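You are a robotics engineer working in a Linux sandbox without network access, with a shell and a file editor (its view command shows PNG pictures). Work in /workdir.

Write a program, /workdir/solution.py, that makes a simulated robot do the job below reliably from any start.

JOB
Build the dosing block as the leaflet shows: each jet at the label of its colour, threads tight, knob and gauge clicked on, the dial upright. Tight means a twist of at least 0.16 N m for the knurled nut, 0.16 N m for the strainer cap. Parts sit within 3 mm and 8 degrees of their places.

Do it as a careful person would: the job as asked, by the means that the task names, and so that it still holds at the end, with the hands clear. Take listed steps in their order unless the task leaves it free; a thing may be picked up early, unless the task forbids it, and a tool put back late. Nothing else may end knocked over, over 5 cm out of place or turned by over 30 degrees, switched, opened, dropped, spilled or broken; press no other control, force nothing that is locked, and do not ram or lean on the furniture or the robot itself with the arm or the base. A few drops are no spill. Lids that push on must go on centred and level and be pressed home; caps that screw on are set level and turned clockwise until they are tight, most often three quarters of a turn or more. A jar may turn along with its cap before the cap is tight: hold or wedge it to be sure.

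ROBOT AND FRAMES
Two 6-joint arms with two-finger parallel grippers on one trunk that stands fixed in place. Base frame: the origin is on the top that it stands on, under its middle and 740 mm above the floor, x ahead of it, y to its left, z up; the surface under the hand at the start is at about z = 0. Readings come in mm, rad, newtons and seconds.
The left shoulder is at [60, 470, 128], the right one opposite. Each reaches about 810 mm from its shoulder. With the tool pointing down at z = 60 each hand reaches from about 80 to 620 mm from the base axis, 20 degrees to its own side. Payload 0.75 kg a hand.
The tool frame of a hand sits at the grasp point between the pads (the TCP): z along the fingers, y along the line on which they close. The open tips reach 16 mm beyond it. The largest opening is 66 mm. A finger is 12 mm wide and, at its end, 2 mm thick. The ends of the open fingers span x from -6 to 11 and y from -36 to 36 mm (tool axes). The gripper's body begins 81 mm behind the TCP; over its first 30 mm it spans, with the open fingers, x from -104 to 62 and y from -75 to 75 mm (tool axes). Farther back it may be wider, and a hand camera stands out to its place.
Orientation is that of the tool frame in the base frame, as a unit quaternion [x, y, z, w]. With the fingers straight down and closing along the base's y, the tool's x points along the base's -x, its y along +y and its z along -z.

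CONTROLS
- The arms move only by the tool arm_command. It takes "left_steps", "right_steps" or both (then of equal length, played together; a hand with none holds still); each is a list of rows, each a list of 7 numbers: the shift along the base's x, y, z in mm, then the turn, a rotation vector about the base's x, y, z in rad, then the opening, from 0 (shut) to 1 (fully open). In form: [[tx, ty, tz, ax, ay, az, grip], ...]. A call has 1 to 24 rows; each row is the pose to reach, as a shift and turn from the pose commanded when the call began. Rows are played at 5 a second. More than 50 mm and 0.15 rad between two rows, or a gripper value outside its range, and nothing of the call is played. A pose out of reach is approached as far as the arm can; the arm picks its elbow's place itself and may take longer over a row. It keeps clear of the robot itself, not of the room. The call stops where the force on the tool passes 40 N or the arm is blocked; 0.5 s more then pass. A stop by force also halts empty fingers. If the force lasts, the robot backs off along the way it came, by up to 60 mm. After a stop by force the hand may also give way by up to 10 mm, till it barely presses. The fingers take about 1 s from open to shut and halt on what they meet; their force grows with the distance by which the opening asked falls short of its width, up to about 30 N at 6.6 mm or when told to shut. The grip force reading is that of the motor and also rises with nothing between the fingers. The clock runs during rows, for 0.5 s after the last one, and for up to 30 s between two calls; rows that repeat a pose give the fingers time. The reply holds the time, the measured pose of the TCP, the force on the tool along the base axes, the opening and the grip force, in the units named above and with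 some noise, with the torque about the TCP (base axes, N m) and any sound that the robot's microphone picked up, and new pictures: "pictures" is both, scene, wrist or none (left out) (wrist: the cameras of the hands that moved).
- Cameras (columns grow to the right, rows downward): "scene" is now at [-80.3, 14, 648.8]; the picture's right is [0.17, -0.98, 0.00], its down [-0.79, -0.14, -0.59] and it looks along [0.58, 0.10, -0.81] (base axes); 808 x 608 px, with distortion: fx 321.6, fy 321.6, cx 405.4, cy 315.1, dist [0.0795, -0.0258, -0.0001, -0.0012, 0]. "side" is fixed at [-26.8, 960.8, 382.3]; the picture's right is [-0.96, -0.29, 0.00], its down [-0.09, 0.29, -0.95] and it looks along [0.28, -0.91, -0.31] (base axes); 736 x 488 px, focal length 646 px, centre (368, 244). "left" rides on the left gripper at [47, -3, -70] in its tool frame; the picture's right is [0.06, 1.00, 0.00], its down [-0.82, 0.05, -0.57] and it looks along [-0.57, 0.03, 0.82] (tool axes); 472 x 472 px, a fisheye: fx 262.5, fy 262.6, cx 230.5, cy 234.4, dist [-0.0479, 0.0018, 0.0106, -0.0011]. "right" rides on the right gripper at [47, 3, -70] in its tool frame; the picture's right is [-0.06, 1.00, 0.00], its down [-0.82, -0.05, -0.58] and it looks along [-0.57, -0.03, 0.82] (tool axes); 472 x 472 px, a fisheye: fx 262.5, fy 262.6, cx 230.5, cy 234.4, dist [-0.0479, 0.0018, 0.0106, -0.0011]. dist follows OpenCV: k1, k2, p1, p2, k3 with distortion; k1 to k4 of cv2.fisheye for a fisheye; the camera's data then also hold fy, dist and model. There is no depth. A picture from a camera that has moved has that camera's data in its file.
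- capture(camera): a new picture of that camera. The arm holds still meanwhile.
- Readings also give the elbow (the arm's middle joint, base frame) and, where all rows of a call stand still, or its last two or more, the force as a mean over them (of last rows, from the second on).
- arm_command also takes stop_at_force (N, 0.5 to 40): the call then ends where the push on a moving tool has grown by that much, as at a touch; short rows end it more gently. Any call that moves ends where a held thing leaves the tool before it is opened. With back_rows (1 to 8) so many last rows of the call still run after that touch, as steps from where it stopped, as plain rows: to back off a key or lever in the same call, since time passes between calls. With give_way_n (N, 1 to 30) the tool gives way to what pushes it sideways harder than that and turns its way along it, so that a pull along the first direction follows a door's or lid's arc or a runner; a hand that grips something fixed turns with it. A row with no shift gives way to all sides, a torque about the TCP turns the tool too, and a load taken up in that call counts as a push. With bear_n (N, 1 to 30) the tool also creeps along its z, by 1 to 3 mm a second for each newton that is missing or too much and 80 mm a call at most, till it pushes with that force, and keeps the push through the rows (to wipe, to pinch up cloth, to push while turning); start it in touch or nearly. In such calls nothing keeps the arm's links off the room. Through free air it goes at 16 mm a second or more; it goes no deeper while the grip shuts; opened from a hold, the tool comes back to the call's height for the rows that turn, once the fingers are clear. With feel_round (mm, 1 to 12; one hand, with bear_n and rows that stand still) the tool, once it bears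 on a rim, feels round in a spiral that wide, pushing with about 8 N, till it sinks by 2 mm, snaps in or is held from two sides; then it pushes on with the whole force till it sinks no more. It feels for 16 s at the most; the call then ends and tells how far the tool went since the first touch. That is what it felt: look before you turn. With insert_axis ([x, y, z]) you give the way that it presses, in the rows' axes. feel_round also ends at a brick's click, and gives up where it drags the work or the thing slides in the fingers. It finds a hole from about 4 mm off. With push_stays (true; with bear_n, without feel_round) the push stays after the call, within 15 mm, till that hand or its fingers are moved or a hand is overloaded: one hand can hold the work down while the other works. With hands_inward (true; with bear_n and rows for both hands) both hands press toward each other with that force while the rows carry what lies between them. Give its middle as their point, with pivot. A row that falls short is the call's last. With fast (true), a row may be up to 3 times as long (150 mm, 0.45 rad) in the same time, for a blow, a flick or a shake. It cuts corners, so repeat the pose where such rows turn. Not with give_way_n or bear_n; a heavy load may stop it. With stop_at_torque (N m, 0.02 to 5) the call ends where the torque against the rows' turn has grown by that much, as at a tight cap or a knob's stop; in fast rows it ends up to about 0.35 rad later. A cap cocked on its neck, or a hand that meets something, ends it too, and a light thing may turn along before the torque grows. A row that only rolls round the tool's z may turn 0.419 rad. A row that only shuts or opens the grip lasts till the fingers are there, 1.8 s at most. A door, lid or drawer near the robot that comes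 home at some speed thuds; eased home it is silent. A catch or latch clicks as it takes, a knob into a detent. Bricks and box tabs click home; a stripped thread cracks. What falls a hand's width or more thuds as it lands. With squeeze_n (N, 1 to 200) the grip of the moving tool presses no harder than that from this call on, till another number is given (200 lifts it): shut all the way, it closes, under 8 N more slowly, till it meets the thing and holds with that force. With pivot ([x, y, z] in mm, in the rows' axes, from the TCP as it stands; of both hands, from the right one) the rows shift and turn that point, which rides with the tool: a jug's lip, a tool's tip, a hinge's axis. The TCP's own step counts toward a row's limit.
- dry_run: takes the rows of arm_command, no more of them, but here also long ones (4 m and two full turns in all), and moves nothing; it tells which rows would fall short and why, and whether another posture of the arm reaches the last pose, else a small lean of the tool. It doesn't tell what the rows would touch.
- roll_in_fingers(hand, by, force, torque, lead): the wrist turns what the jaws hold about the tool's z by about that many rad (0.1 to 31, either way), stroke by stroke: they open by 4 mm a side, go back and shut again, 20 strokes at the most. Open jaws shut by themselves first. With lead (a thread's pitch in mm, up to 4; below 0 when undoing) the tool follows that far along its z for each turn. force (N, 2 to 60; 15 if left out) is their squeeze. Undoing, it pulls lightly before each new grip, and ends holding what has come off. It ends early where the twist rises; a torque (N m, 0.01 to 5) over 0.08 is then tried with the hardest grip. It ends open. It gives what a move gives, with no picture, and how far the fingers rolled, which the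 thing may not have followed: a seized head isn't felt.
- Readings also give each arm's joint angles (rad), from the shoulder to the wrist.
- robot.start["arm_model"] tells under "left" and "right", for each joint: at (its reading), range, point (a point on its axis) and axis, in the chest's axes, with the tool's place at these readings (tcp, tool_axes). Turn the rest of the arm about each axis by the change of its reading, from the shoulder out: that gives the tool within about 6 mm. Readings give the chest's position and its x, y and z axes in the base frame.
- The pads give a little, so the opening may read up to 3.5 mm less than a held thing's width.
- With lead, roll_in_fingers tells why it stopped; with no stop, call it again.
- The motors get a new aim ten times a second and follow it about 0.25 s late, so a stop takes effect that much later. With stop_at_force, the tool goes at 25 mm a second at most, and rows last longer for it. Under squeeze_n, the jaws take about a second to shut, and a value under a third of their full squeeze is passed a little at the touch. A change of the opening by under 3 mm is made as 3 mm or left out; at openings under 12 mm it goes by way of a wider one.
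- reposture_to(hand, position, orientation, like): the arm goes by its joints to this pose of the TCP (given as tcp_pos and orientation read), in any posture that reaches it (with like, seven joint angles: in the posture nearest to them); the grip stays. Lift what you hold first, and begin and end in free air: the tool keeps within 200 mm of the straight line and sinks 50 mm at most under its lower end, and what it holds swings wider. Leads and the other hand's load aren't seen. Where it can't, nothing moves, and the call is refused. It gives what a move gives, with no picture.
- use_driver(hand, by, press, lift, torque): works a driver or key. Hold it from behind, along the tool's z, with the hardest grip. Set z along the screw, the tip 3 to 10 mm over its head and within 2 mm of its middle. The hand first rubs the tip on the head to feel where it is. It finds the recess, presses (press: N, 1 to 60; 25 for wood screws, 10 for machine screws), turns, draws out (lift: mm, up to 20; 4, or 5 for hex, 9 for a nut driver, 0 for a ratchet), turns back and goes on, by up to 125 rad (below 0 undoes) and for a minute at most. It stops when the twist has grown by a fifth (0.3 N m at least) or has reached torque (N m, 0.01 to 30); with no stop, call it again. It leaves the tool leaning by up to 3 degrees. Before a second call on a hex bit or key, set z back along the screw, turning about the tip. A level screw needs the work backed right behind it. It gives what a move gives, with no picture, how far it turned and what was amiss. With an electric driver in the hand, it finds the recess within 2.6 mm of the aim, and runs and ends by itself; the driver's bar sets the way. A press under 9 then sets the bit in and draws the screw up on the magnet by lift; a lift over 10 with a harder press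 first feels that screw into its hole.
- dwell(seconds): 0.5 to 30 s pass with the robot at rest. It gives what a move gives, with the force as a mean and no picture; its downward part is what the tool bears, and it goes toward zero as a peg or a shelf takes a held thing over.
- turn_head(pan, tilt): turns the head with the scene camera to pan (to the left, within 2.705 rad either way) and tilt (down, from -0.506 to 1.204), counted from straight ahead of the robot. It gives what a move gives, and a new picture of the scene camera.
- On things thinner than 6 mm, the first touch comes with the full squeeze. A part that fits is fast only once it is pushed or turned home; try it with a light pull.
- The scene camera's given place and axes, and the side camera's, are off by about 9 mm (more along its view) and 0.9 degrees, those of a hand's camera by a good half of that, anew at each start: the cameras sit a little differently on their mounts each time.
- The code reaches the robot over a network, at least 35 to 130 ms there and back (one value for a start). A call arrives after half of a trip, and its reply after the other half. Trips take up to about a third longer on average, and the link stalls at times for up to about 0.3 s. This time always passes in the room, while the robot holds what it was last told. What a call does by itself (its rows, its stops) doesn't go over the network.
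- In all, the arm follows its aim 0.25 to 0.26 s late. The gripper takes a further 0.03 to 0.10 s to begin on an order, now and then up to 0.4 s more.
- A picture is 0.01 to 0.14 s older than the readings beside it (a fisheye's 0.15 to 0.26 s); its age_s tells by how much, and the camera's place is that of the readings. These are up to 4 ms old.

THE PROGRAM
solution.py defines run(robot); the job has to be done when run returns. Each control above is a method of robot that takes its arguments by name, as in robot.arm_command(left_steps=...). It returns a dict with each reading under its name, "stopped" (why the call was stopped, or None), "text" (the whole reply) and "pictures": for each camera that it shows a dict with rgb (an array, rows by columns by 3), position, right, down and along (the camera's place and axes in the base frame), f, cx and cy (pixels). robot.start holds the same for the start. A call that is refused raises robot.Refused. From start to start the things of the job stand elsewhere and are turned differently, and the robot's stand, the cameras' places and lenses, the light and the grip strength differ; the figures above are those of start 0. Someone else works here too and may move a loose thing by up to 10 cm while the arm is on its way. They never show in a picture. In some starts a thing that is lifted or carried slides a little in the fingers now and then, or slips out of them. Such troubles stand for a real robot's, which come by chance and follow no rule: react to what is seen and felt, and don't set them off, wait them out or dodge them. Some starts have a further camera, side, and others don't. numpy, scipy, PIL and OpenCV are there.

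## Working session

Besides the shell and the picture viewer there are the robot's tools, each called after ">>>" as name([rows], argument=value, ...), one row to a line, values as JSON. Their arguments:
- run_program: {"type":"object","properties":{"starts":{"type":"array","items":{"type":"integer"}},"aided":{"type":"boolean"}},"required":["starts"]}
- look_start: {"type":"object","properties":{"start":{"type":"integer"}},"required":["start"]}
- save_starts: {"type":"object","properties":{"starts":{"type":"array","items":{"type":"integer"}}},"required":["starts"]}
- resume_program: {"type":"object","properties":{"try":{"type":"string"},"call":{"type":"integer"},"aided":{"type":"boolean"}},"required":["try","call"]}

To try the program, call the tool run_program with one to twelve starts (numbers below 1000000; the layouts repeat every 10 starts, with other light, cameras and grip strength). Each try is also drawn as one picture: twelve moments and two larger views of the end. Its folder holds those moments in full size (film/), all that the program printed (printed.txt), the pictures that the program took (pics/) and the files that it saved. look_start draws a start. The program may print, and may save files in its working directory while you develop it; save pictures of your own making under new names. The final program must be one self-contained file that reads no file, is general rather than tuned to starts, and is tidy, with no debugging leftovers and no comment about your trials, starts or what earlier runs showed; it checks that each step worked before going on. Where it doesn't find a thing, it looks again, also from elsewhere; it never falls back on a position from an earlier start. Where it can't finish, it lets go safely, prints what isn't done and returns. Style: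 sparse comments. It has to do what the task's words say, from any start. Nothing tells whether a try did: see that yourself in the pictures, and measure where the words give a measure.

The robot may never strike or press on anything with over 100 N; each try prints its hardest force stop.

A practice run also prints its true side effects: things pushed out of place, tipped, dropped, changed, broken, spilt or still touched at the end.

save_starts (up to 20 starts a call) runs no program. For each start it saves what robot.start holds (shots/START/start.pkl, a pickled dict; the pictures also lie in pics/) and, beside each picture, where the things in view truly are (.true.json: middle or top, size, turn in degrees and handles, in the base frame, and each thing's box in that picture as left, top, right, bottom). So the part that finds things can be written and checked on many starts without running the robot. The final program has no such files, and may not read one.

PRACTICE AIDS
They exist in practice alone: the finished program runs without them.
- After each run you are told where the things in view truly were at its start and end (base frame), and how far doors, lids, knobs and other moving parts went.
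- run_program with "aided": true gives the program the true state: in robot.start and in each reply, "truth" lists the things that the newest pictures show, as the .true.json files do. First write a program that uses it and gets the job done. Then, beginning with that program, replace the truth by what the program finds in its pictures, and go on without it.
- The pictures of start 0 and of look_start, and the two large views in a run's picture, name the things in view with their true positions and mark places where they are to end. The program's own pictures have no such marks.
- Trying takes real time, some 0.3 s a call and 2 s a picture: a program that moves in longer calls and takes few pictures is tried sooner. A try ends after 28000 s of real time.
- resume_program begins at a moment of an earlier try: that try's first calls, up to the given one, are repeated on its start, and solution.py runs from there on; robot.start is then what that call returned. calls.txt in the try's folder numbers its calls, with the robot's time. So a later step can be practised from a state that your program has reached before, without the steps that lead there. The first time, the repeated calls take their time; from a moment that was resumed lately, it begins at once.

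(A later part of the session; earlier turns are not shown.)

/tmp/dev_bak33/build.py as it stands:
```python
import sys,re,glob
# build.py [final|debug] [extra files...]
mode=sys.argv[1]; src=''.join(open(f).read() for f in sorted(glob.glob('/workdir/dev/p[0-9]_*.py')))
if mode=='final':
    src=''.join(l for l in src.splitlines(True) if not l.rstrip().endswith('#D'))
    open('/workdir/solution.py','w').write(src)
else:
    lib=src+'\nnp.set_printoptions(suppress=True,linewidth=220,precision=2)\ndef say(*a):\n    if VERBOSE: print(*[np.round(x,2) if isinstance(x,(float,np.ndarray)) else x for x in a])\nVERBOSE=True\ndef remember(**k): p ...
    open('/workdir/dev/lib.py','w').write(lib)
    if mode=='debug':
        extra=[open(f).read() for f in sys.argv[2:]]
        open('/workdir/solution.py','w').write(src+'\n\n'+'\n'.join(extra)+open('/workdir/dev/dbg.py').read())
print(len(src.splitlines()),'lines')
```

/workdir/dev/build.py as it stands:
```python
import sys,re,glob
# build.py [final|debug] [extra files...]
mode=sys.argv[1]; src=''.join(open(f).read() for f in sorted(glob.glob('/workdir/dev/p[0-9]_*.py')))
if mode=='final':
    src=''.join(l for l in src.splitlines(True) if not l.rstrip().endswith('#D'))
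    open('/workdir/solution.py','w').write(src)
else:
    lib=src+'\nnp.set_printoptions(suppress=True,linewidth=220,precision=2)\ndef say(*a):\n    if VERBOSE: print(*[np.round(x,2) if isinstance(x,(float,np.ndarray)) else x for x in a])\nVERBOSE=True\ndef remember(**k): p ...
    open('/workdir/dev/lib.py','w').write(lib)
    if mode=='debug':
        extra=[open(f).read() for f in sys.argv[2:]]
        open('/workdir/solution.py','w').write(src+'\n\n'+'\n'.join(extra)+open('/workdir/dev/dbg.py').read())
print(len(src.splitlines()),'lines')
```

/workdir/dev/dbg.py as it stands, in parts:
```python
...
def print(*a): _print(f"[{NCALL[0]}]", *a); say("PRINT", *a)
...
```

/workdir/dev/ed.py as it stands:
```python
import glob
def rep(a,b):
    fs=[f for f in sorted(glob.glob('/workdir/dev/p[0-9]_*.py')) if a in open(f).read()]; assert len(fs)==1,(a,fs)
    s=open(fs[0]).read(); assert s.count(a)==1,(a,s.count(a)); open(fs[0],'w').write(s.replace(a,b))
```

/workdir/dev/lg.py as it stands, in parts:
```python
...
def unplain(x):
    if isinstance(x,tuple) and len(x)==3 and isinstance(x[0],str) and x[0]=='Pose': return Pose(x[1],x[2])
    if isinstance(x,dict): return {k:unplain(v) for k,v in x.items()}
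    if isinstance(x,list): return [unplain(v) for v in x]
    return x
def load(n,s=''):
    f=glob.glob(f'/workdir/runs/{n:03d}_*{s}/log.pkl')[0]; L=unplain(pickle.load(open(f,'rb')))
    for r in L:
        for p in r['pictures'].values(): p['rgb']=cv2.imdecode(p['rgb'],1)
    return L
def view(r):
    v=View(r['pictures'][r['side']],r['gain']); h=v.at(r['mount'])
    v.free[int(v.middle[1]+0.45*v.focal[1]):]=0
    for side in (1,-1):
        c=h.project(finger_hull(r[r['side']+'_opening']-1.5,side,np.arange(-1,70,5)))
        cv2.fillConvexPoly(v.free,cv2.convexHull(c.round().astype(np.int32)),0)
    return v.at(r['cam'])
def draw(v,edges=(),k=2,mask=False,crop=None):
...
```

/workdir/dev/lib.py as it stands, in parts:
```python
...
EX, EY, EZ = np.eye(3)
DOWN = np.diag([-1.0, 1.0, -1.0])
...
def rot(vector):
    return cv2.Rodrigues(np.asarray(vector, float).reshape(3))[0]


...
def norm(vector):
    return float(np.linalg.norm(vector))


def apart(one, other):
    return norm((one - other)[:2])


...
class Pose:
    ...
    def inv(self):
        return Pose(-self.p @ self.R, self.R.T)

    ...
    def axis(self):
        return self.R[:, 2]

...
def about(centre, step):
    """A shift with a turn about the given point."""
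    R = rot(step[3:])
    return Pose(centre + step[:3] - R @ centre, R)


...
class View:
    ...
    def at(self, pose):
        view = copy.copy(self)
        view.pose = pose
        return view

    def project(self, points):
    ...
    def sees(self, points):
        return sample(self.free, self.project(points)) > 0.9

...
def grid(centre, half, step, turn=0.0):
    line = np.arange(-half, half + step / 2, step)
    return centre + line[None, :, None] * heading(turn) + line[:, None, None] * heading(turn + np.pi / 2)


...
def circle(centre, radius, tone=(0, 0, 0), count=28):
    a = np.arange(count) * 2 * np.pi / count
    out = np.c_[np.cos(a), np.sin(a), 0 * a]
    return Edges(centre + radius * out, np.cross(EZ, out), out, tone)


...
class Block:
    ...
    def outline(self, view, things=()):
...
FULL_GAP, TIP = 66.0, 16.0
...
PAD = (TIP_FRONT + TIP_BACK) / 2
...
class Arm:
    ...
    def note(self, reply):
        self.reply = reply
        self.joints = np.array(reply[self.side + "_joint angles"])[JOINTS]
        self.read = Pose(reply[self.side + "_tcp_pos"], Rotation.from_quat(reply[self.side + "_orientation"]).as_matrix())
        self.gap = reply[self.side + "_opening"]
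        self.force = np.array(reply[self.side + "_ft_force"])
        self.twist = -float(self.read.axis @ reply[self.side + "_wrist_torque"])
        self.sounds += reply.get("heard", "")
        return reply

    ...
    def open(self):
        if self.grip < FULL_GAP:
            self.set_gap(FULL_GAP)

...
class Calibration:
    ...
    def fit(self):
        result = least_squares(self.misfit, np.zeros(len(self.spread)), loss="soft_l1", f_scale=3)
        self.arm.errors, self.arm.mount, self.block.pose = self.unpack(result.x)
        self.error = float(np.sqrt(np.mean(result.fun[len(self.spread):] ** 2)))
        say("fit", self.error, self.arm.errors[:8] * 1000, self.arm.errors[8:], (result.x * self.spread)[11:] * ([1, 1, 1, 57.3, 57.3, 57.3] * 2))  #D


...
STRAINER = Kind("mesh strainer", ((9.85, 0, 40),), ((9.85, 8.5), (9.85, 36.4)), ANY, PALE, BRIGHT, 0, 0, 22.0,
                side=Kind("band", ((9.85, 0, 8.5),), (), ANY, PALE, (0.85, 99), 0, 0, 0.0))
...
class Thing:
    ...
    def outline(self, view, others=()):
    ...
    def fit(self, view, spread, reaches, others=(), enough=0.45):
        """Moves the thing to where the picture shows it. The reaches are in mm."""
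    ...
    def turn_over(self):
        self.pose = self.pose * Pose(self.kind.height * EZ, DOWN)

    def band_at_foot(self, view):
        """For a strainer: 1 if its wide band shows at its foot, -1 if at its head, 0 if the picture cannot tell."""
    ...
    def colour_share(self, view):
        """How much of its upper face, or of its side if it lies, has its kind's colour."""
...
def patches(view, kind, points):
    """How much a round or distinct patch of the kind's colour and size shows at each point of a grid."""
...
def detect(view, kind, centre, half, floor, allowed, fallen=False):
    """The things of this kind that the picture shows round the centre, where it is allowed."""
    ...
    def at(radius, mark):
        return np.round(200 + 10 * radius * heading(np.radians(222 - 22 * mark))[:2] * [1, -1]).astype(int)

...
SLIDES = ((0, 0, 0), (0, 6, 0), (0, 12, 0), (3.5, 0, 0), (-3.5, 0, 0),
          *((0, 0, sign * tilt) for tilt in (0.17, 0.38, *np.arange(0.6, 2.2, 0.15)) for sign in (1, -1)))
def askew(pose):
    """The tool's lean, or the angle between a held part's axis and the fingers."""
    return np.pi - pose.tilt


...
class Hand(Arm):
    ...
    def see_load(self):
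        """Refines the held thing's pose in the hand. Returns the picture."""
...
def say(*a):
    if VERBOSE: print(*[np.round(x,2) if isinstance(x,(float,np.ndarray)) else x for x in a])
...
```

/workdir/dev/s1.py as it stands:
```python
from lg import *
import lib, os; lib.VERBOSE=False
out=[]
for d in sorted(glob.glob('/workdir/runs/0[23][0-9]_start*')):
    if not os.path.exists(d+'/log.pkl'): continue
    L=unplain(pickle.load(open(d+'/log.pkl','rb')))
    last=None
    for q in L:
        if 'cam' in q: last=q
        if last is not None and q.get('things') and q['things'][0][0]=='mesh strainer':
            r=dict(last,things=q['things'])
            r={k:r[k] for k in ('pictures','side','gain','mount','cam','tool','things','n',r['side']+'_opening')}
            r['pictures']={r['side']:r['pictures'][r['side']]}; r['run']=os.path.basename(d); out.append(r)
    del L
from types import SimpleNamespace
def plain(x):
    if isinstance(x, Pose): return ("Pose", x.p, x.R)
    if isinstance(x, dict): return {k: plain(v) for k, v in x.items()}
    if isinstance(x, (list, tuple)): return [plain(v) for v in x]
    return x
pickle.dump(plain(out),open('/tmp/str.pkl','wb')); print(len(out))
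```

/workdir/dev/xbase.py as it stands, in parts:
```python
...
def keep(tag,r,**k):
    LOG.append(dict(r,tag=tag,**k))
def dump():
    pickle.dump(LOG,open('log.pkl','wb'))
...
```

View /tmp/a.png

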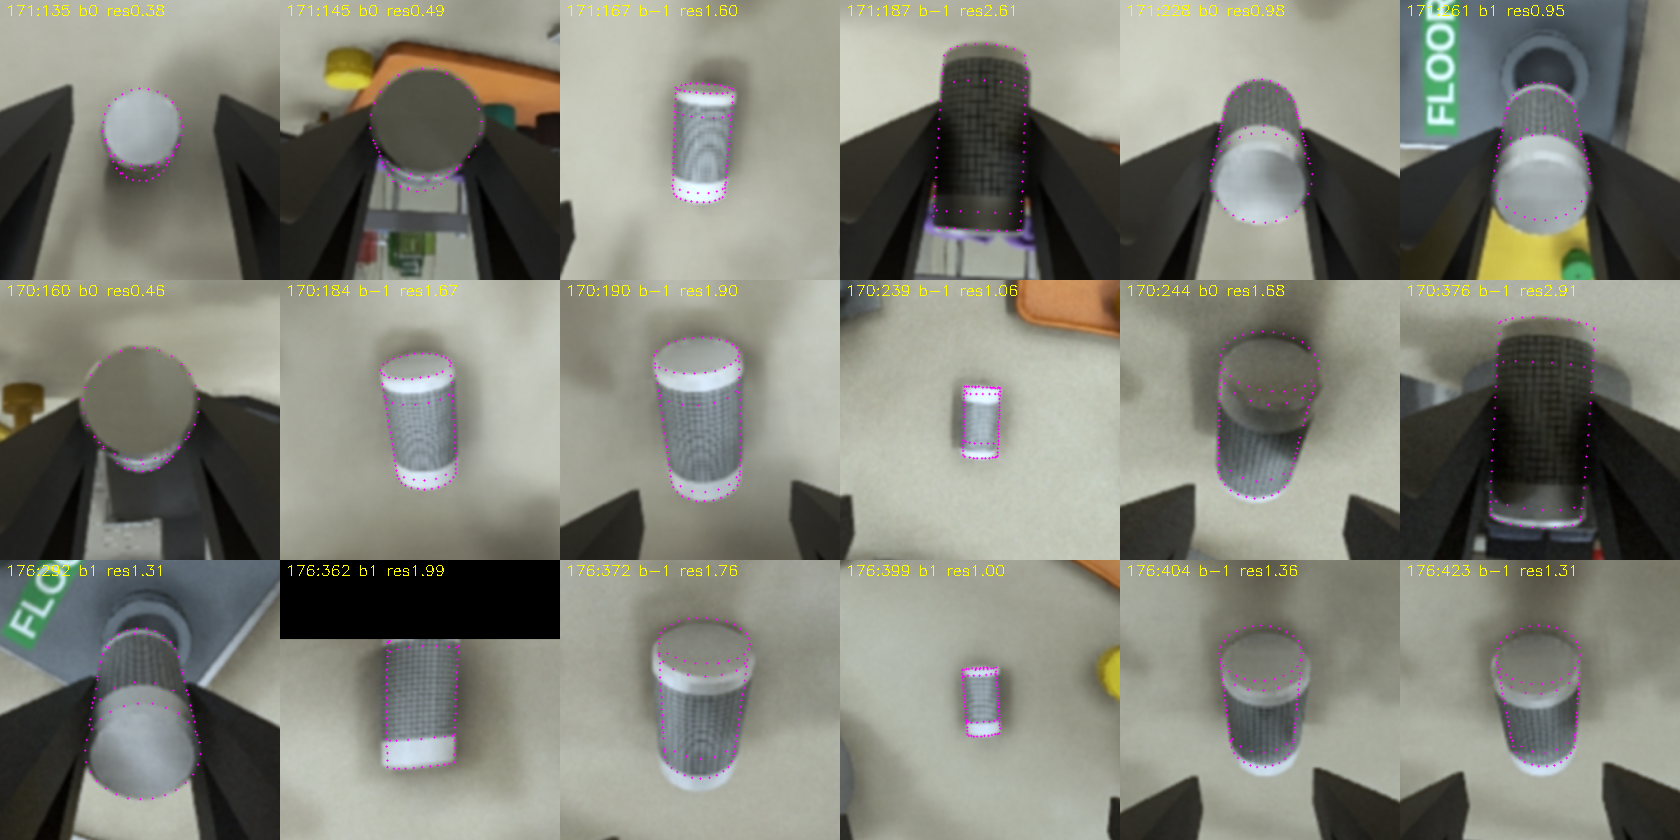

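```bash
cd /workdir/dev; export OMP_NUM_THREADS=1 OPENBLAS_NUM_THREADS=1; python - <<'E'
import json,glob
f=sorted(glob.glob('/workdir/shots/*/pics/*scene*.true.json')+glob.glob('/workdir/shots/*/*scene*.true.json'))[0]
d=json.load(open(f))
print([t for t in (d if isinstance(d,list) else d.get('things',d.values())) if 'strainer' in str(t)][:2])
E
sed -i 's/0\[23\]\[0-9\]_start\*/0[23][0-9]_start*/' s1.py; timeout 400 python s1.py; cat > s10.py <<'E'
from lg import *
import lib; lib.VERBOSE=False
R=unplain(pickle.load(open('/tmp/str.pkl','rb')))
ims=[]
for i,r in enumerate(R):
    if (r['run'],r['n']) in (('038_start170',190),('038_start176',362),('034_start68',845),('038_start171',187)):
        for p in r['pictures'].values(): p['rgb']=cv2.imdecode(p['rgb'],1)
        v=view(r); v.rgb=r['pictures'][r['side']]['rgb'].astype('f4'); t=Thing(STRAINER,r['things'][0][1])
        ims.append(cv2.resize(draw(v,[t.outline(v)],k=5,crop=(t.middle,75)),(420,420),interpolation=cv2.INTER_AREA))
cv2.imwrite('/tmp/a.png',np.hstack(ims)[...,::-1])
E
python s10.py
```

```text
[{'name': 'mesh strainer', 'centre': [330.0, -115.0, 24.0], 'size': [20.0, 20.0, 40.0], 'yaw': -90.0, 'tilt': 0, 'foot_top_z': [4.0, 44.0], 'box': [483, 334, 496, 350]}, {'name': 'strainer cap', 'centre': [337.0, -205.0, 26.0], 'size': [38.0, 38.0, 44.0], 'yaw': -4.0, 'tilt': 0, 'foot_top_z': [4.0, 48.0], 'box': [519, 334, 543, 358]}]
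390
```

View /tmp/a.png

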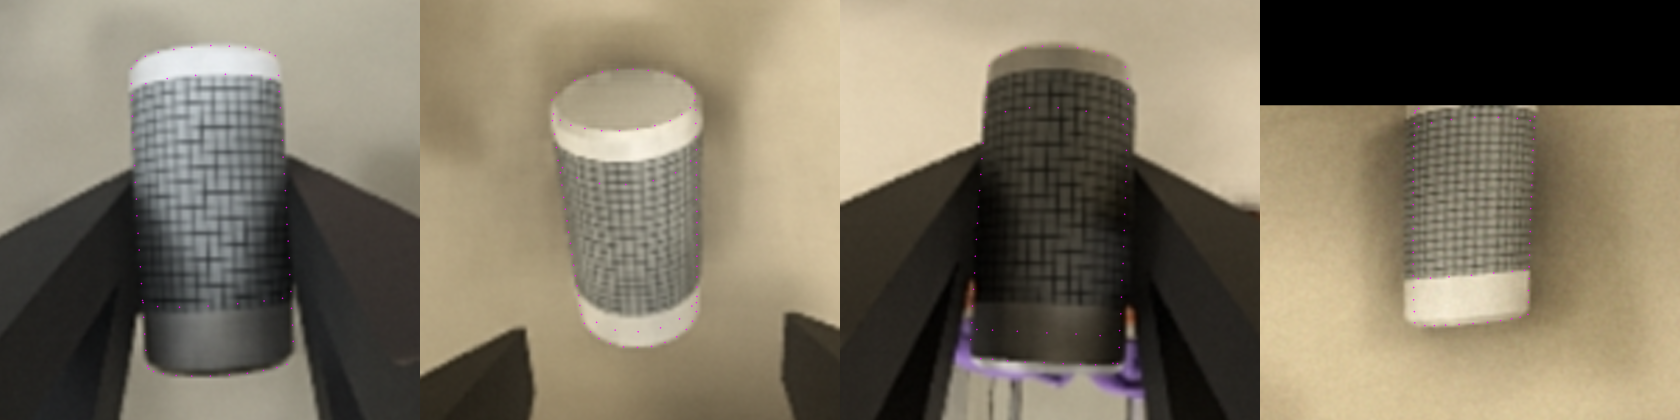

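```bash
cd /workdir/dev; export OMP_NUM_THREADS=1 OPENBLAS_NUM_THREADS=1; cat > s11.py <<'E'
from lg import *
import lib; lib.VERBOSE=False
R=unplain(pickle.load(open('/tmp/str.pkl','rb')))
low=[Thing(STRAINER,r['things'][0][1]).lowest for r in R if r[r['side']+'_opening']>50 and 1.2<r['things'][0][1].tilt<2]
print('lying lowest',np.percentile(low,[0,10,25,50,75,100]))
rows=[]
for i,r in enumerate(R):
    pose=r['things'][0][1]; gap=r[r['side']+'_opening']
    if gap>=22: continue
    for p in r['pictures'].values():
        if p['rgb'].ndim<3: p['rgb']=cv2.imdecode(p['rgb'],1)
    v=view(r); h=v.at(r['mount']); before=r['tool'].inv()*pose
    around = h.project(before(np.concatenate([circle(z * EZ, 17).points for z in (-8, 40)])))
    h.free = cv2.fillConvexPoly(v.free.copy(), cv2.convexHull(around.round().astype(np.int32)), 1)
    best=[]
    for flip in (0,1):
        T=[]
        for dz in (0,-4,4):
            t=Thing(STRAINER,before*Pose(dz*EZ))
            if flip: t.turn_over()
            t.fit(h,(2, 0.7, 3, 0.01, 0.03, 1e-4), (3, 2.5, 2, 1.5)); t.fit(h,(1, 0.5, 1.5, 0.005, 0.015, 1e-4), (1, 0.7, 0.5)); T.append(t)
        best.append(T)
    a,b=[max(T,key=lambda t:t.score) for T in best]
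    rows.append((a.score-b.score,a.score,b.score,a.band_at_foot(h),b.band_at_foot(h),np.degrees(askew(before)),i,r['run'],r['n'],best[0][0].score,best[1][0].score,best[1][0].band_at_foot(h),h,a,b))
rows.sort(key=lambda x:x[0]); ims=[]
print(len(rows),np.percentile([x[0] for x in rows],[0,5,10,25,50,75,100]))
for x in rows[:32]:
    print('%.2f (%.2f %.2f) band %d %d askew %.0f'%x[:6],*x[6:9],'| %.2f %.2f %d'%x[9:12]); h,a,b=x[12:]
    im=cv2.resize(draw(h,[],k=2,crop=(a.middle,80)),(200,200),interpolation=cv2.INTER_AREA); cv2.putText(im,f"{x[6]} {x[0]:.2f} b{x[3]},{x[4]} a{x[5]:.0f}",(5,15),0,.45,(255,255,0),1); ims.append(im)
cv2.imwrite('/tmp/a.png',np.vstack([np.hstack(ims[i:i+8]) for i in range(0,len(ims),8)])[...,::-1])
E
timeout 550 python s11.py
```

```text
lying lowest [-10.18  -7.01  -3.64  -1.72   3.61   7.57]
148 [-0.25 -0.12 -0.1  -0.05 -0.    0.07  0.19]
-0.25 (0.52 0.77) band -1 1 askew 109 260 038_start170 212 | 0.52 0.56 1
-0.16 (0.52 0.68) band 1 0 askew 1 65 033_start69 946 | 0.49 0.62 0
-0.15 (0.59 0.74) band 1 1 askew 4 283 038_start171 261 | 0.57 0.50 0
-0.14 (0.46 0.60) band 0 0 askew 1 286 038_start173 72 | 0.45 0.56 0
-0.13 (0.58 0.71) band 0 0 askew 0 215 035_start64 323 | 0.57 0.71 0
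-0.13 (0.61 0.74) band -1 1 askew 67 269 038_start170 376 | 0.61 0.74 1
-0.12 (0.59 0.71) band 0 0 askew 1 154 034_start68 1318 | 0.56 0.54 0
-0.12 (0.62 0.74) band 0 1 askew 5 281 038_start171 228 | 0.62 0.74 1
-0.12 (0.59 0.71) band 0 0 askew 5 313 038_start175 106 | 0.59 0.67 0
-0.12 (0.47 0.59) band 0 0 askew 48 173 034_start69 521 | 0.45 0.59 0
-0.11 (0.57 0.69) band -1 1 askew 2 321 038_start175 221 | 0.57 0.66 1
-0.11 (0.77 0.88) band 0 0 askew 141 372 038_start178 147 | 0.77 0.85 0
-0.11 (0.53 0.64) band 0 0 askew 2 10 029_start48 871 | 0.51 0.62 0
-0.11 (0.61 0.72) band 0 0 askew 1 132 034_start68 954 | 0.60 0.53 0
-0.10 (0.78 0.89) band -1 1 askew 51 341 038_start176 217 | 0.77 0.89 1
-0.10 (0.74 0.85) band 0 0 askew 7 138 034_start68 1052 | 0.74 0.79 0
-0.10 (0.58 0.68) band 0 0 askew 50 279 038_start171 187 | 0.56 0.68 0
-0.10 (0.49 0.59) band 0 0 askew 6 311 038_start175 71 | 0.48 0.59 0
-0.10 (0.63 0.73) band 0 0 askew 0 156 034_start68 1351 | 0.58 0.59 0
-0.09 (0.63 0.73) band 0 0 askew 1 166 034_start68 1517 | 0.63 0.62 0
-0.09 (0.74 0.83) band 0 0 askew 140 276 038_start171 145 | 0.66 0.83 0
-0.09 (0.69 0.78) band 0 0 askew 8 222 035_start65 824 | 0.67 0.77 0
-0.09 (0.59 0.68) band 0 0 askew 1 160 034_start68 1414 | 0.54 0.59 0
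-0.08 (0.65 0.73) band 0 0 askew 1 164 034_start68 1484 | 0.65 0.59 0
-0.08 (0.59 0.67) band 0 0 askew 6 367 038_start178 74 | 0.58 0.67 0
-0.08 (0.58 0.66) band 0 0 askew 2 236 035_start66 228 | 0.52 0.66 0
-0.08 (0.56 0.63) band 0 0 askew 2 113 034_start64 1170 | 0.53 0.45 0
-0.07 (0.56 0.63) band 1 -1 askew 52 228 035_start66 111 | 0.56 0.63 -1
-0.06 (0.91 0.97) band 0 0 askew 141 383 038_start178 312 | 0.87 0.97 0
-0.06 (0.68 0.74) band 0 0 askew 6 55 033_start67 973 | 0.68 0.74 0
-0.06 (0.68 0.74) band 0 0 askew 6 100 034_start62 285 | 0.68 0.72 0
-0.06 (0.78 0.84) band 0 0 askew 4 136 034_start68 1018 | 0.78 0.84 0
```

View /tmp/a.png

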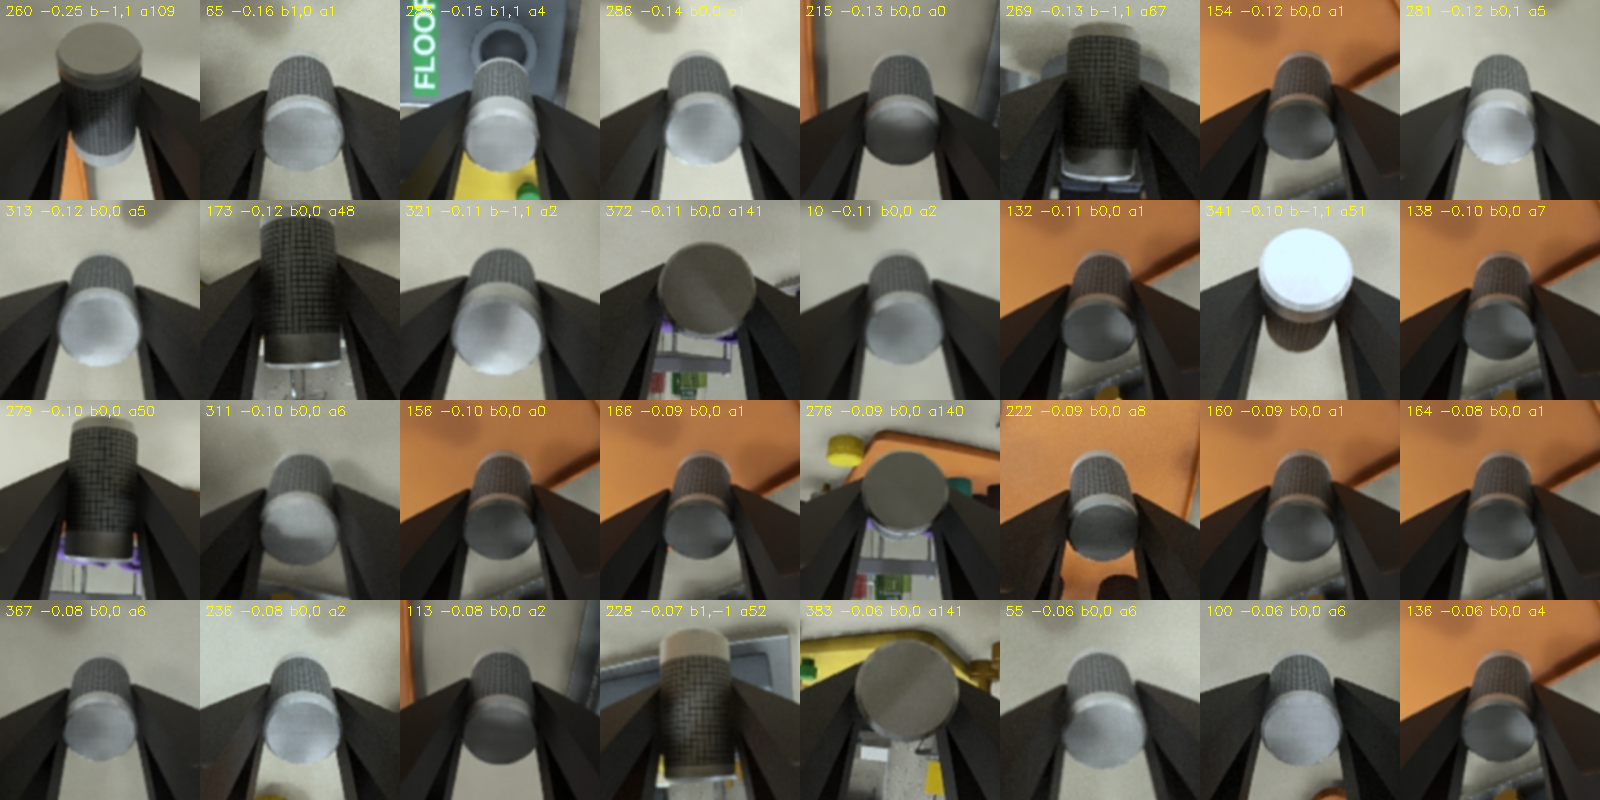

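```bash
cd /workdir/dev; export OMP_NUM_THREADS=1 OPENBLAS_NUM_THREADS=1; python - <<'E'
from ed import rep
rep('''        if kind is STRAINER and self.load.band_at_foot(in_hand) < 0:
            say("TURNED OVER IN THE HAND")  #D
            self.load.turn_over()
''', '''        if self.load.pose.axis @ before.axis < -0.9: say("TURNED OVER IN THE HAND")  #D
''')
rep('''        for aside, drop, tilt in SLIDES:
            trial = Thing(kind, about(np.array([PAD, 0, TIP - 5]), np.array([aside, 0, drop, 0, tilt, 0])) * before)
''', '''        for over, (aside, drop, tilt) in itertools.product(range(1 + (kind is STRAINER)), SLIDES):
            trial = Thing(kind, about(np.array([PAD, 0, TIP - 5]), np.array([aside, 0, drop, 0, tilt, 0])) * before)
            if over:
                trial.turn_over()
''')
rep('''            trials.append((doubt - trial.score''', '''            doubt += kind is STRAINER and trial.band_at_foot(in_hand) < over
            trials.append((doubt - trial.score''')
E
python build.py lib; cat > s12.py <<'E'
from lg import *
import lib, time; lib.VERBOSE=False
R=unplain(pickle.load(open('/tmp/str.pkl','rb')))
class Fake(Hand):
    def __init__(s,r,before): s.r=r; s.load=Thing(STRAINER,before); s.mount=r['mount']; s.gap=18.3
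    pose=property(lambda s:s.r['tool'])
    def look(s): return view(s.r)
ims=[]; part=int(sys.argv[1]); n=0; t0=time.time()
for i,r in enumerate(R):
    pose=r['things'][0][1]; gap=r[r['side']+'_opening']
    if gap>=22 or i%2!=part: continue
    for p in r['pictures'].values():
        if p['rgb'].ndim<3: p['rgb']=cv2.imdecode(p['rgb'],1)
    logged=r['tool'].inv()*pose; B=[logged]
    if askew(logged)<0.2: B.append(Pose([2,0,38],DOWN))
    o=[]
    for b in B:
        h=Fake(r,b); h.see_load(); o.append((h.load.pose.axis@b.axis,h.load.score))
    n+=1
    if min(x[0] for x in o)<0.9: print(i,r['run'],r['n'],'askew %.0f'%np.degrees(askew(logged)),np.round(o,2).tolist())
print(n,time.time()-t0)
E
(timeout 560 python s12.py 0 > /tmp/o0.txt &  timeout 560 python s12.py 1 > /tmp/o1.txt; wait); sort -n /tmp/o0.txt /tmp/o1.txt; for s in 171 173 175 176 178; do echo $s $(grep -E "TURNED|NOW|held" ../runs/038_start$s/say.txt | sed 's/held.*axis/h/' | cut -c1-34 | tr -d '\n' | tr -s ' '); done
```

```text
1901 lines
67 67.93604397773743
81 84.69630336761475
173 034_start69 521 askew 48 [[-1.0, 0.56]]
191 035_start61 814 askew 5 [[1.0, 0.57], [-1.0, 0.65]]
192 035_start61 819 askew 2 [[-1.0, 0.66], [-1.0, 0.7]]
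235 035_start66 223 askew 6 [[1.0, 0.63], [-1.0, 0.64]]
260 038_start170 212 askew 109 [[-1.0, 0.76]]
264 038_start170 287 askew 93 [[-0.99, 0.68]]
266 038_start170 332 askew 94 [[-1.0, 0.65]]
269 038_start170 376 askew 67 [[-1.0, 0.74]]
281 038_start171 228 askew 5 [[-1.0, 0.74], [-1.0, 0.81]]
283 038_start171 261 askew 4 [[-1.0, 0.7], [-1.0, 0.74]]
296 038_start173 219 askew 3 [[-1.0, 0.74], [-1.0, 0.81]]
319 038_start175 185 askew 52 [[-1.0, 0.69]]
321 038_start175 221 askew 2 [[-1.0, 0.66], [-1.0, 0.65]]
341 038_start176 217 askew 51 [[-1.0, 0.89]]
343 038_start176 256 askew 3 [[-1.0, 0.82], [-1.0, 0.74]]
375 038_start178 187 askew 47 [[-1.0, 0.68]]
377 038_start178 224 askew 3 [[-1.0, 0.71], [-1.0, 0.76]]
171 [69] h [ 0.85 0.38 -57.29][106] h [ 1.25 -0.09 -57.29][145] h [-37.15 0.13 43.63][187] h [-43.85 0.02 -36.89][228] h [ 5.03 -0.12 -57.08][242] PRINT NOW invert[261] h [ 4.15 0.31 -57.15][273] STOPPED stopped in row 4 (le
173 [72] h [ 0.59 0.38 -57.3 ][105] h [ -0.07 -0.7 -57.3 ][144] h [-37.88 -0.02 42.99][182] h [-48.52 -0.07 -30.48][219] h [ 2.79 0. -57.23][237] PRINT NOW invert[255] TURNED OVER IN THE HAND[255] h [-1.14 -0.06 57.29][261] h [-2.32 0.14 57.25][307] h [-31.47 -0.02 47.88][356] h [-42.78 0.03 -38.12][394] h [ 3.15 0.26 -57.21]
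175 [71] h [ 5.84 0.64 -57. ][106] h [ 4.94 0. -57.09][144] h [-37.05 0.2 43.71][185] h [-45.01 0.09 -35.46][221] h [ 1.35 -0.56 -57.28][243] PRINT NOW invert[262] h [-45.78 0.05 34.45][301] h [-45.77 0.1 -34.47][339] h [ 2.38 -0.17 -57.25]
176 [74] h [ 0.74 -0.17 -57.29][111] h [ 6.14 -0. -56.97][155] h [-36.42 0.35 44.23][217] h [ 44.74 -0.14 -35.8 ][256] h [ 3.44 -0.11 -57.2 ][273] PRINT NOW invert[292] TURNED OVER IN THE HAND[292] h [-0.99 -0.19 57.29][298] h [-1.88 -0.04 57.27][338] h [-32.74 -0.31 47.03][571] h [ 44.59 -0.28 -35.99][619] h [ 0.86 -0.05 -57.29]
178 [74] h [ 6.1 0.4 -56.97][108] h [ 0.14 -0.86 -57.29][147] h [-35.99 0.18 44.59][187] h [-42.21 0.03 -38.75][224] h [ 3.33 -0.31 -57.2 ][243] PRINT NOW invert[262] TURNED OVER IN THE HAND[262] h [-0.82 0.24 57.29][269] h [-1.85 0.4 57.27][312] h [-36.14 0.06 44.47][348] h [-48.47 -0.2 -30.55][389] h [ 0.97 0.2 -57.29]
```

```bash
cd /workdir/dev; export OMP_NUM_THREADS=1 OPENBLAS_NUM_THREADS=1; cat > s13.py <<'E'
exec(open('s12.py').read().split("ims=[]")[0])
ims=[]
for i in (235,236,191,283):
    r=R[i]
    for p in r['pictures'].values():
        if p['rgb'].ndim<3: p['rgb']=cv2.imdecode(p['rgb'],1)
    logged=r['tool'].inv()*r['things'][0][1]
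    h=Fake(r,Pose([2,0,38],DOWN)); v=h.see_load().at(r['mount']); print(i,logged.p,h.load.pose.p,h.load.score)
    ims.append(cv2.resize(draw(v,[h.load.outline(v)],k=3,crop=(h.load.middle,70)),(380,380),interpolation=cv2.INTER_AREA))
cv2.imwrite('/tmp/a.png',np.hstack(ims)[...,::-1])
E
python s13.py; grep -n -B1 -A1 "^\[22[38]\] held" ../runs/035_start66/say.txt | cut -c1-200
```

```text
235 [ 0.37  0.4  36.49] [-0.15  0.45  1.77] 0.6417910447761194
236 [ 2.56  0.42 37.62] [ 2.    0.42 38.23] 0.6911764705882353
191 [ 0.99 -0.13 38.08] [1.64 0.12 0.76] 0.6521739130434783
283 [ 1.63 -0.15 41.35] [ 3.62  0.11 -3.26] 0.7361111111111112
91-[220] gripped 18.2 [ 1.38  2.69 35.73] short -2.2
92:[223] held [0.56, 0.58, 0.41, 0.58, 0.52, 0.51, 0.56, 0.35, 0.2] 0.3 [ 0.37  0.4  36.49] moved [-1.01  0.4   0.77 -0.5  -1.74 -0.  ] axis [  6.25  -0.5  -56.96]
93-[223] PRINT RECOVERED mesh 146
94-[225] spot [155.   -61.59   1.  ] [0. 0. 1.] -1.38
95:[228] held [0.55, 0.56, 0.33, 0.53, 0.56, 0.67, 0.51, 0.42, 0.29] 0.31 [ 2.57  0.43 37.63] moved [2.2  0.03 1.14 0.04 4.96 0.01] axis [  1.3   -0.46 -57.28]
96-[228]  observed []
```

View /tmp/a.png

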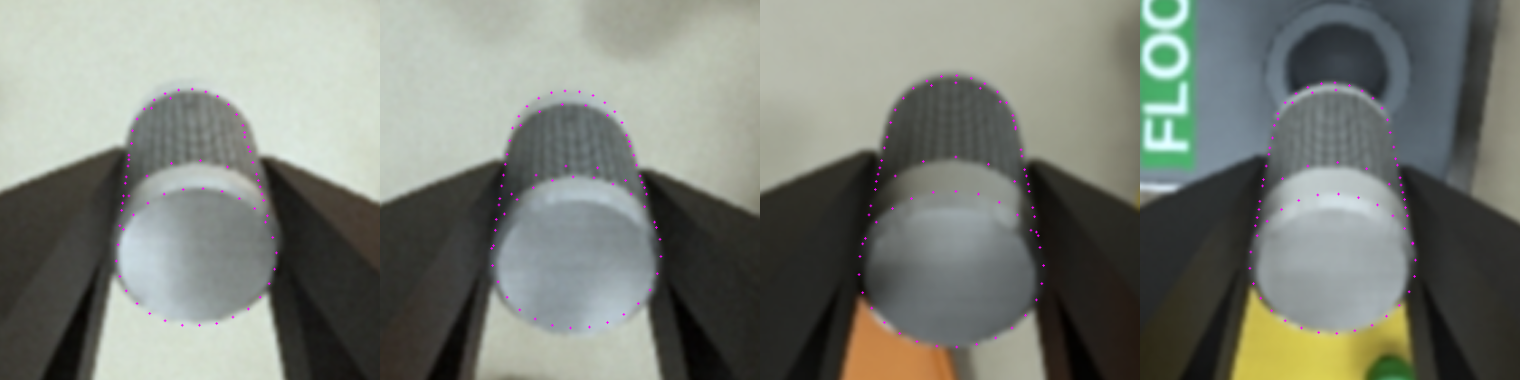

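```bash
cd /workdir/dev; export OMP_NUM_THREADS=1 OPENBLAS_NUM_THREADS=1; cat > s14.py <<'E'
exec(open('s12.py').read().split("ims=[]")[0])
part=int(sys.argv[1]); ch=lib.cheapest; keep=[]
def spy(o): keep[:]=o; return ch(o)
lib.cheapest=spy
inv={173,191,192,260,264,266,269,281,283,296,319,321,341,343,375,377}
rng=np.random.default_rng(part)
for i,r in enumerate(R):
    pose=r['things'][0][1]; gap=r[r['side']+'_opening']
    if gap>=22 or i%2!=part: continue
    for p in r['pictures'].values():
        if p['rgb'].ndim<3: p['rgb']=cv2.imdecode(p['rgb'],1)
    logged=r['tool'].inv()*pose; B=[logged]
    if askew(logged)<0.2: B+= [Pose([2+rng.normal()*1.2,0,37.5+rng.normal()*1.2],rot(EY*rng.normal()*0.03)@DOWN) for _ in range(3)]
    m=[]
    for b in B:
        h=Fake(r,b); h.see_load(); n=len(keep)//2; m.append(min(c for c,_ in keep[:n])-min(c for c,_ in keep[n:]))
    if i in inv or max(m)>-0.03: print('INV' if i in inv else 'ok ',i,r['run'],r['n'],'askew %.0f'%np.degrees(askew(logged)),np.round(m,2).tolist())
E
(timeout 560 python s14.py 0 > /tmp/o0.txt &  timeout 560 python s14.py 1 > /tmp/o1.txt; wait); sort /tmp/o0.txt /tmp/o1.txt
```

```text
INV 173 034_start69 521 askew 48 [0.01]
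INV 191 035_start61 814 askew 5 [-0.01, 0.07, -0.06, 0.03]
INV 192 035_start61 819 askew 2 [0.05, 0.12, 0.16, 0.11]
INV 260 038_start170 212 askew 109 [0.28]
INV 264 038_start170 287 askew 93 [0.16]
INV 266 038_start170 332 askew 94 [0.18]
INV 269 038_start170 376 askew 67 [0.16]
INV 281 038_start171 228 askew 5 [0.06, 0.23, 0.21, 0.21]
INV 283 038_start171 261 askew 4 [0.07, 0.17, 0.14, 0.19]
INV 296 038_start173 219 askew 3 [0.13, 0.19, 0.24, 0.19]
INV 319 038_start175 185 askew 52 [0.11]
INV 321 038_start175 221 askew 2 [0.06, 0.06, 0.16, 0.09]
INV 341 038_start176 217 askew 51 [0.29]
INV 343 038_start176 256 askew 3 [0.23, 0.24, -0.55, 0.21]
INV 375 038_start178 187 askew 47 [0.07]
INV 377 038_start178 224 askew 3 [0.16, 0.12, 0.1, 0.11]
ok  113 034_start64 1170 askew 2 [-0.08, -0.12, -0.0, -0.11]
ok  121 034_start65 135 askew 1 [-0.32, -0.21, -0.27, 0.0]
ok  201 035_start62 317 askew 5 [-0.18, -0.08, -0.05, 0.08]
ok  222 035_start65 824 askew 8 [-0.19, -0.14, 0.01, -0.03]
ok  50 033_start66 918 askew 1 [-0.13, -0.2, -0.02, -0.05]
ok  79 034_start61 99 askew 53 [-0.03]
ok  81 034_start61 135 askew 6 [-0.16, -0.09, -0.02, -0.22]
```

```bash
cd /workdir/dev; export OMP_NUM_THREADS=1 OPENBLAS_NUM_THREADS=1; python - <<'E'
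from ed import rep
rep('''        trials, expected = [], None
        for over, (aside, drop, tilt) in itertools.product(range(1 + (kind is STRAINER)), SLIDES):
''', '''        trials, expected = [], None
        unsure = kind is STRAINER and any(lost is kind for lost, _ in self.bench.hints)
        for over, (aside, drop, tilt) in itertools.product(range(1 + unsure), SLIDES):
''')
rep('''doubt += kind is STRAINER and trial.band_at_foot''', '''doubt += unsure and trial.band_at_foot''')
rep('''            self.fit(view, (2, 2, 2, 0.05, 0.05, 0.05), (1.5, 1, 0.7), others)
''', '''            self.fit(view, (2, 2, 2, 0.05, 0.05, 0.05), (1.5, 1, 0.7), others)
            ray = self.middle - view.pose.p
            self.pose = Pose(self.pose.p + ray * max(0, -self.lowest) / ray[2], self.pose.R)
''')
E
python build.py lib; cat > s15.py <<'E'
from lg import *
import lib; lib.VERBOSE=False
def plain(x):
    if isinstance(x, Pose): return ("Pose", x.p, x.R)
    if isinstance(x, dict): return {k: plain(v) for k, v in x.items()}
    if isinstance(x, (list, tuple)): return [plain(v) for v in x]
    return x
out=[]
for st,lo,hi,P in ((170,397,640,[126,147,10]),(176,433,560,None)):
    L=load(38,f'start{st}')
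    if P is None: P=Thing(STRAINER,[r for r in L if r['n']>535 and r.get('things')][0]['things'][0][1]).middle
    P=np.array(P,float)
    for r in L:
        if lo<=r['n']<=hi and 'cam' in r:
            v=view(r)
            if v.sees(P[None])[0] and apart(P,v.pose.p)<0.9*v.pose.p[2] and not any(norm(o['cam'].p-r['cam'].p)<8 and o['st']==st for o in out):
                o={k:r[k] for k in ('pictures','side','gain','mount','cam','tool','n',r['side']+'_opening')}; o['P']=P; o['st']=st; out.append(o)
R=unplain(pickle.load(open('/tmp/str.pkl','rb')))
for i,r in enumerate(R):
    pose=r['things'][0][1]
    if r[r['side']+'_opening']>50 and 1.2<pose.tilt<2:
        for p in r['pictures'].values(): p['rgb']=cv2.imdecode(p['rgb'],1)
        t=Thing(STRAINER,pose); ray=t.middle-r['cam'].p
        out.append(dict(r,P=t.middle+ray*max(0,-t.lowest)/ray[2],st=r['run']))
pickle.dump(plain(out),open('/tmp/lie.pkl','wb')); print(len(out))
E
python s15.py; cat > s16.py <<'E'
from lg import *
import lib; lib.VERBOSE=False
R=unplain(pickle.load(open('/tmp/lie.pkl','rb'))); ims=[]; ok=0
for i,r in enumerate(R):
    v=view(r); P=r['P']
    f=[x for x in detect(v,STRAINER,v.pose.p*[1,1,0] if v.pose.p[2]>230 else P,250 if v.pose.p[2]>230 else 120,2.0,lambda p:apart(p,P)<90,True) if apart(x.middle,P)<12]
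    ok+=bool(f)
    if not f:
        pts=grid(np.r_[P[:2],12],30,1.5); m=patches(v,STRAINER.side,pts)[10:-10,10:-10].max()
        print(i,r['st'],r['n'],'cam z %.0f band merit %.2f level %.0f'%(v.pose.p[2],m,v.level))
        im=cv2.resize(draw(v,[],k=2,crop=(P,50)),(150,150)); cv2.putText(im,f"{i}",(5,15),0,.45,(255,255,0),1); ims.append(im)
print(ok,len(R))
while len(ims)%10: ims.append(ims[0]*0)
cv2.imwrite('/tmp/a.png',np.vstack([np.hstack(ims[i:i+10]) for i in range(0,len(ims),10)])[...,::-1])
E
timeout 500 python s16.py
```

```text
1904 lines
76
3 170 407 cam z 169 band merit 0.44 level 161
7 170 435 cam z 136 band merit 0.37 level 181
9 170 455 cam z 265 band merit 0.42 level 149
26 176 551 cam z 85 band merit 0.69 level 152
31 034_start62 183 cam z 156 band merit 0.36 level 133
32 034_start62 202 cam z 154 band merit 0.31 level 130
35 034_start63 761 cam z 242 band merit 0.42 level 127
39 034_start63 987 cam z 238 band merit 0.44 level 141
43 034_start68 867 cam z 156 band merit 0.40 level 138
50 035_start62 228 cam z 141 band merit 0.49 level 124
58 038_start170 269 cam z 148 band merit 0.25 level 169
67 038_start176 362 cam z 136 band merit 0.48 level 151
68 038_start176 367 cam z 233 band merit 0.43 level 155
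63 76
```

View /tmp/a.png

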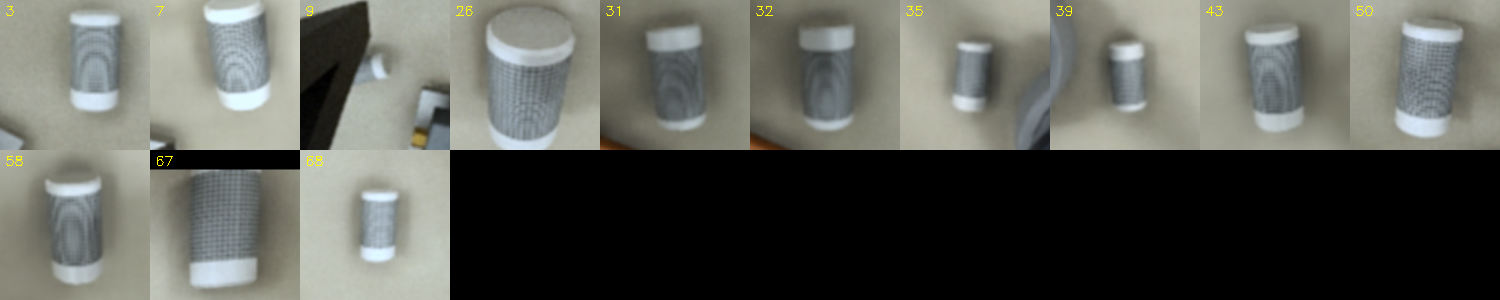

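```bash
cd /workdir/dev; export OMP_NUM_THREADS=1 OPENBLAS_NUM_THREADS=1; awk -F'[][]' '$2>396 && $2<480' ../runs/038_start170/say.txt | grep -E "mesh|inspect" | cut -c1-210 | head -12; cat > s17.py <<'E'
from lg import *
import lib; lib.VERBOSE=False
R=unplain(pickle.load(open('/tmp/lie.pkl','rb')))
st=lib.settle
for i in (3,7,31,32,35,39,43,50,58,68):
    r=R[i]; v=view(r); P=r['P']; all_=[]
    def spy(view,tr):
        o=st(view,tr); all_.extend(o); return o
    lib.settle=spy
    detect(v,STRAINER,P,120,2.0,lambda p:apart(p,P)<90,True)
    near=sorted([t for t in all_ if apart(t.middle,P)<25 and t.pose.tilt>1.2 and t.pose.tilt<2],key=lambda t:-t.score)[:3]
    print(i,[('%.2f d%.0f low%.0f col%.2f b%d'%(t.score,apart(t.middle,P),t.lowest,t.colour_share(v),t.band_at_foot(v))) for t in near])
E
timeout 500 python s17.py; sed -n '/^def align/,/^# ---/p' p1_vision.py
```

```text
[399] inspect failed True
[404]  observed [('hose tail', 159, 261, 23, 0.86, 0.0), ('hose tail', 151, 327, 23, 0.79, 0.0), ('mesh strainer', 121, 152, 24, 0.78, 2.7)]
[407] inspect failed True
[429]  observed [('red jet', 308, 374, 10, 1.0, 0.0), ('green jet', 320, 294, 10, 1.0, 0.0), ('blue jet', 282, 444, 11, 1.0, 0.0), ('check valve', 395, 419, 16, 0.94, 0.0), ('check valve', 395, 356, 16, 0.94, 0
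[435] inspect failed True
[449]  observed [('mesh strainer', 573, 11, 13, 0.67, 1.6)]
[477] PRINT attempt 2: no mesh strainer is to be found within reach
3 ['0.59 d10 low-2 col1.00 b1', '0.59 d13 low3 col1.00 b1', '0.57 d10 low-2 col1.00 b1']
7 ['0.53 d11 low-3 col1.00 b1', '0.51 d14 low3 col0.84 b-1', '0.51 d14 low2 col0.91 b-1']
31 ['0.65 d3 low-8 col1.00 b1', '0.57 d1 low1 col1.00 b1', '0.55 d3 low-8 col1.00 b1']
32 ['0.56 d2 low2 col1.00 b1', '0.56 d2 low3 col1.00 b1', '0.43 d2 low3 col0.93 b-1']
35 ['0.65 d0 low0 col1.00 b1', '0.64 d8 low1 col1.00 b1', '0.62 d0 low0 col1.00 b1']
39 ['0.57 d2 low-2 col1.00 b1', '0.54 d3 low-2 col1.00 b1', '0.53 d2 low-2 col1.00 b1']
43 ['0.66 d2 low-5 col1.00 b-1', '0.27 d4 low-4 col0.92 b-1', '0.25 d15 low0 col0.83 b0']
50 ['0.64 d1 low-2 col1.00 b-1', '0.62 d1 low-2 col1.00 b-1', '0.62 d1 low-2 col1.00 b1']
58 ['0.53 d1 low2 col1.00 b1', '0.52 d0 low1 col0.77 b-1', '0.40 d2 low-1 col0.99 b1']
68 ['0.61 d3 low-4 col1.00 b1', '0.56 d3 low-4 col1.00 b-1', '0.51 d2 low-1 col1.00 b1']
def align(view, edges, centre, spread, reaches):
    """Moves a model rigidly till its edges lie on the picture's. The spread is the expected
    size of the shift and of the turn about the centre."""
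    scale = np.diag(np.array(spread, float))
    x, info, score = np.zeros(6), np.eye(6), 0.0
    shown = edges
    for reach in reaches:
        shown = edges.only(view.sees(about(centre, scale @ x)(edges.points)))
        if len(shown.points) < 8:
            return Match(Pose(), 0.0, 0.0, np.zeros((6, 6)))
        found, normal, good = trace(view, shown.moved(about(centre, scale @ x)), reach)

        def misfit(x):
            return ((view.project(about(centre, scale @ x)(shown.points)) - found) * normal).sum(1)

        error = misfit(x)
        slope = np.array([misfit(x + 1e-3 * e) - error for e in np.eye(6)]).T / 1e-3
        start = x
        for width in (reach / 2, reach / 3, reach / 5, reach / 5):
            weight = good / (1 + ((error + slope @ (x - start)) / width) ** 2) / max(0.8, reach / 4) ** 2
            info = slope.T @ (slope * weight[:, None])
            x = np.linalg.solve(info + np.eye(6), slope.T @ (weight * (slope @ start - error)))
        score = float(np.mean(good & (abs(misfit(x)) < 0.9)))
    inverse = np.linalg.pinv(scale)
    return Match(about(centre, scale @ x), score, len(shown.points) / len(edges.points), inverse.T @ info @ inverse)


# ---------------------------------------------------------------- the block
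```

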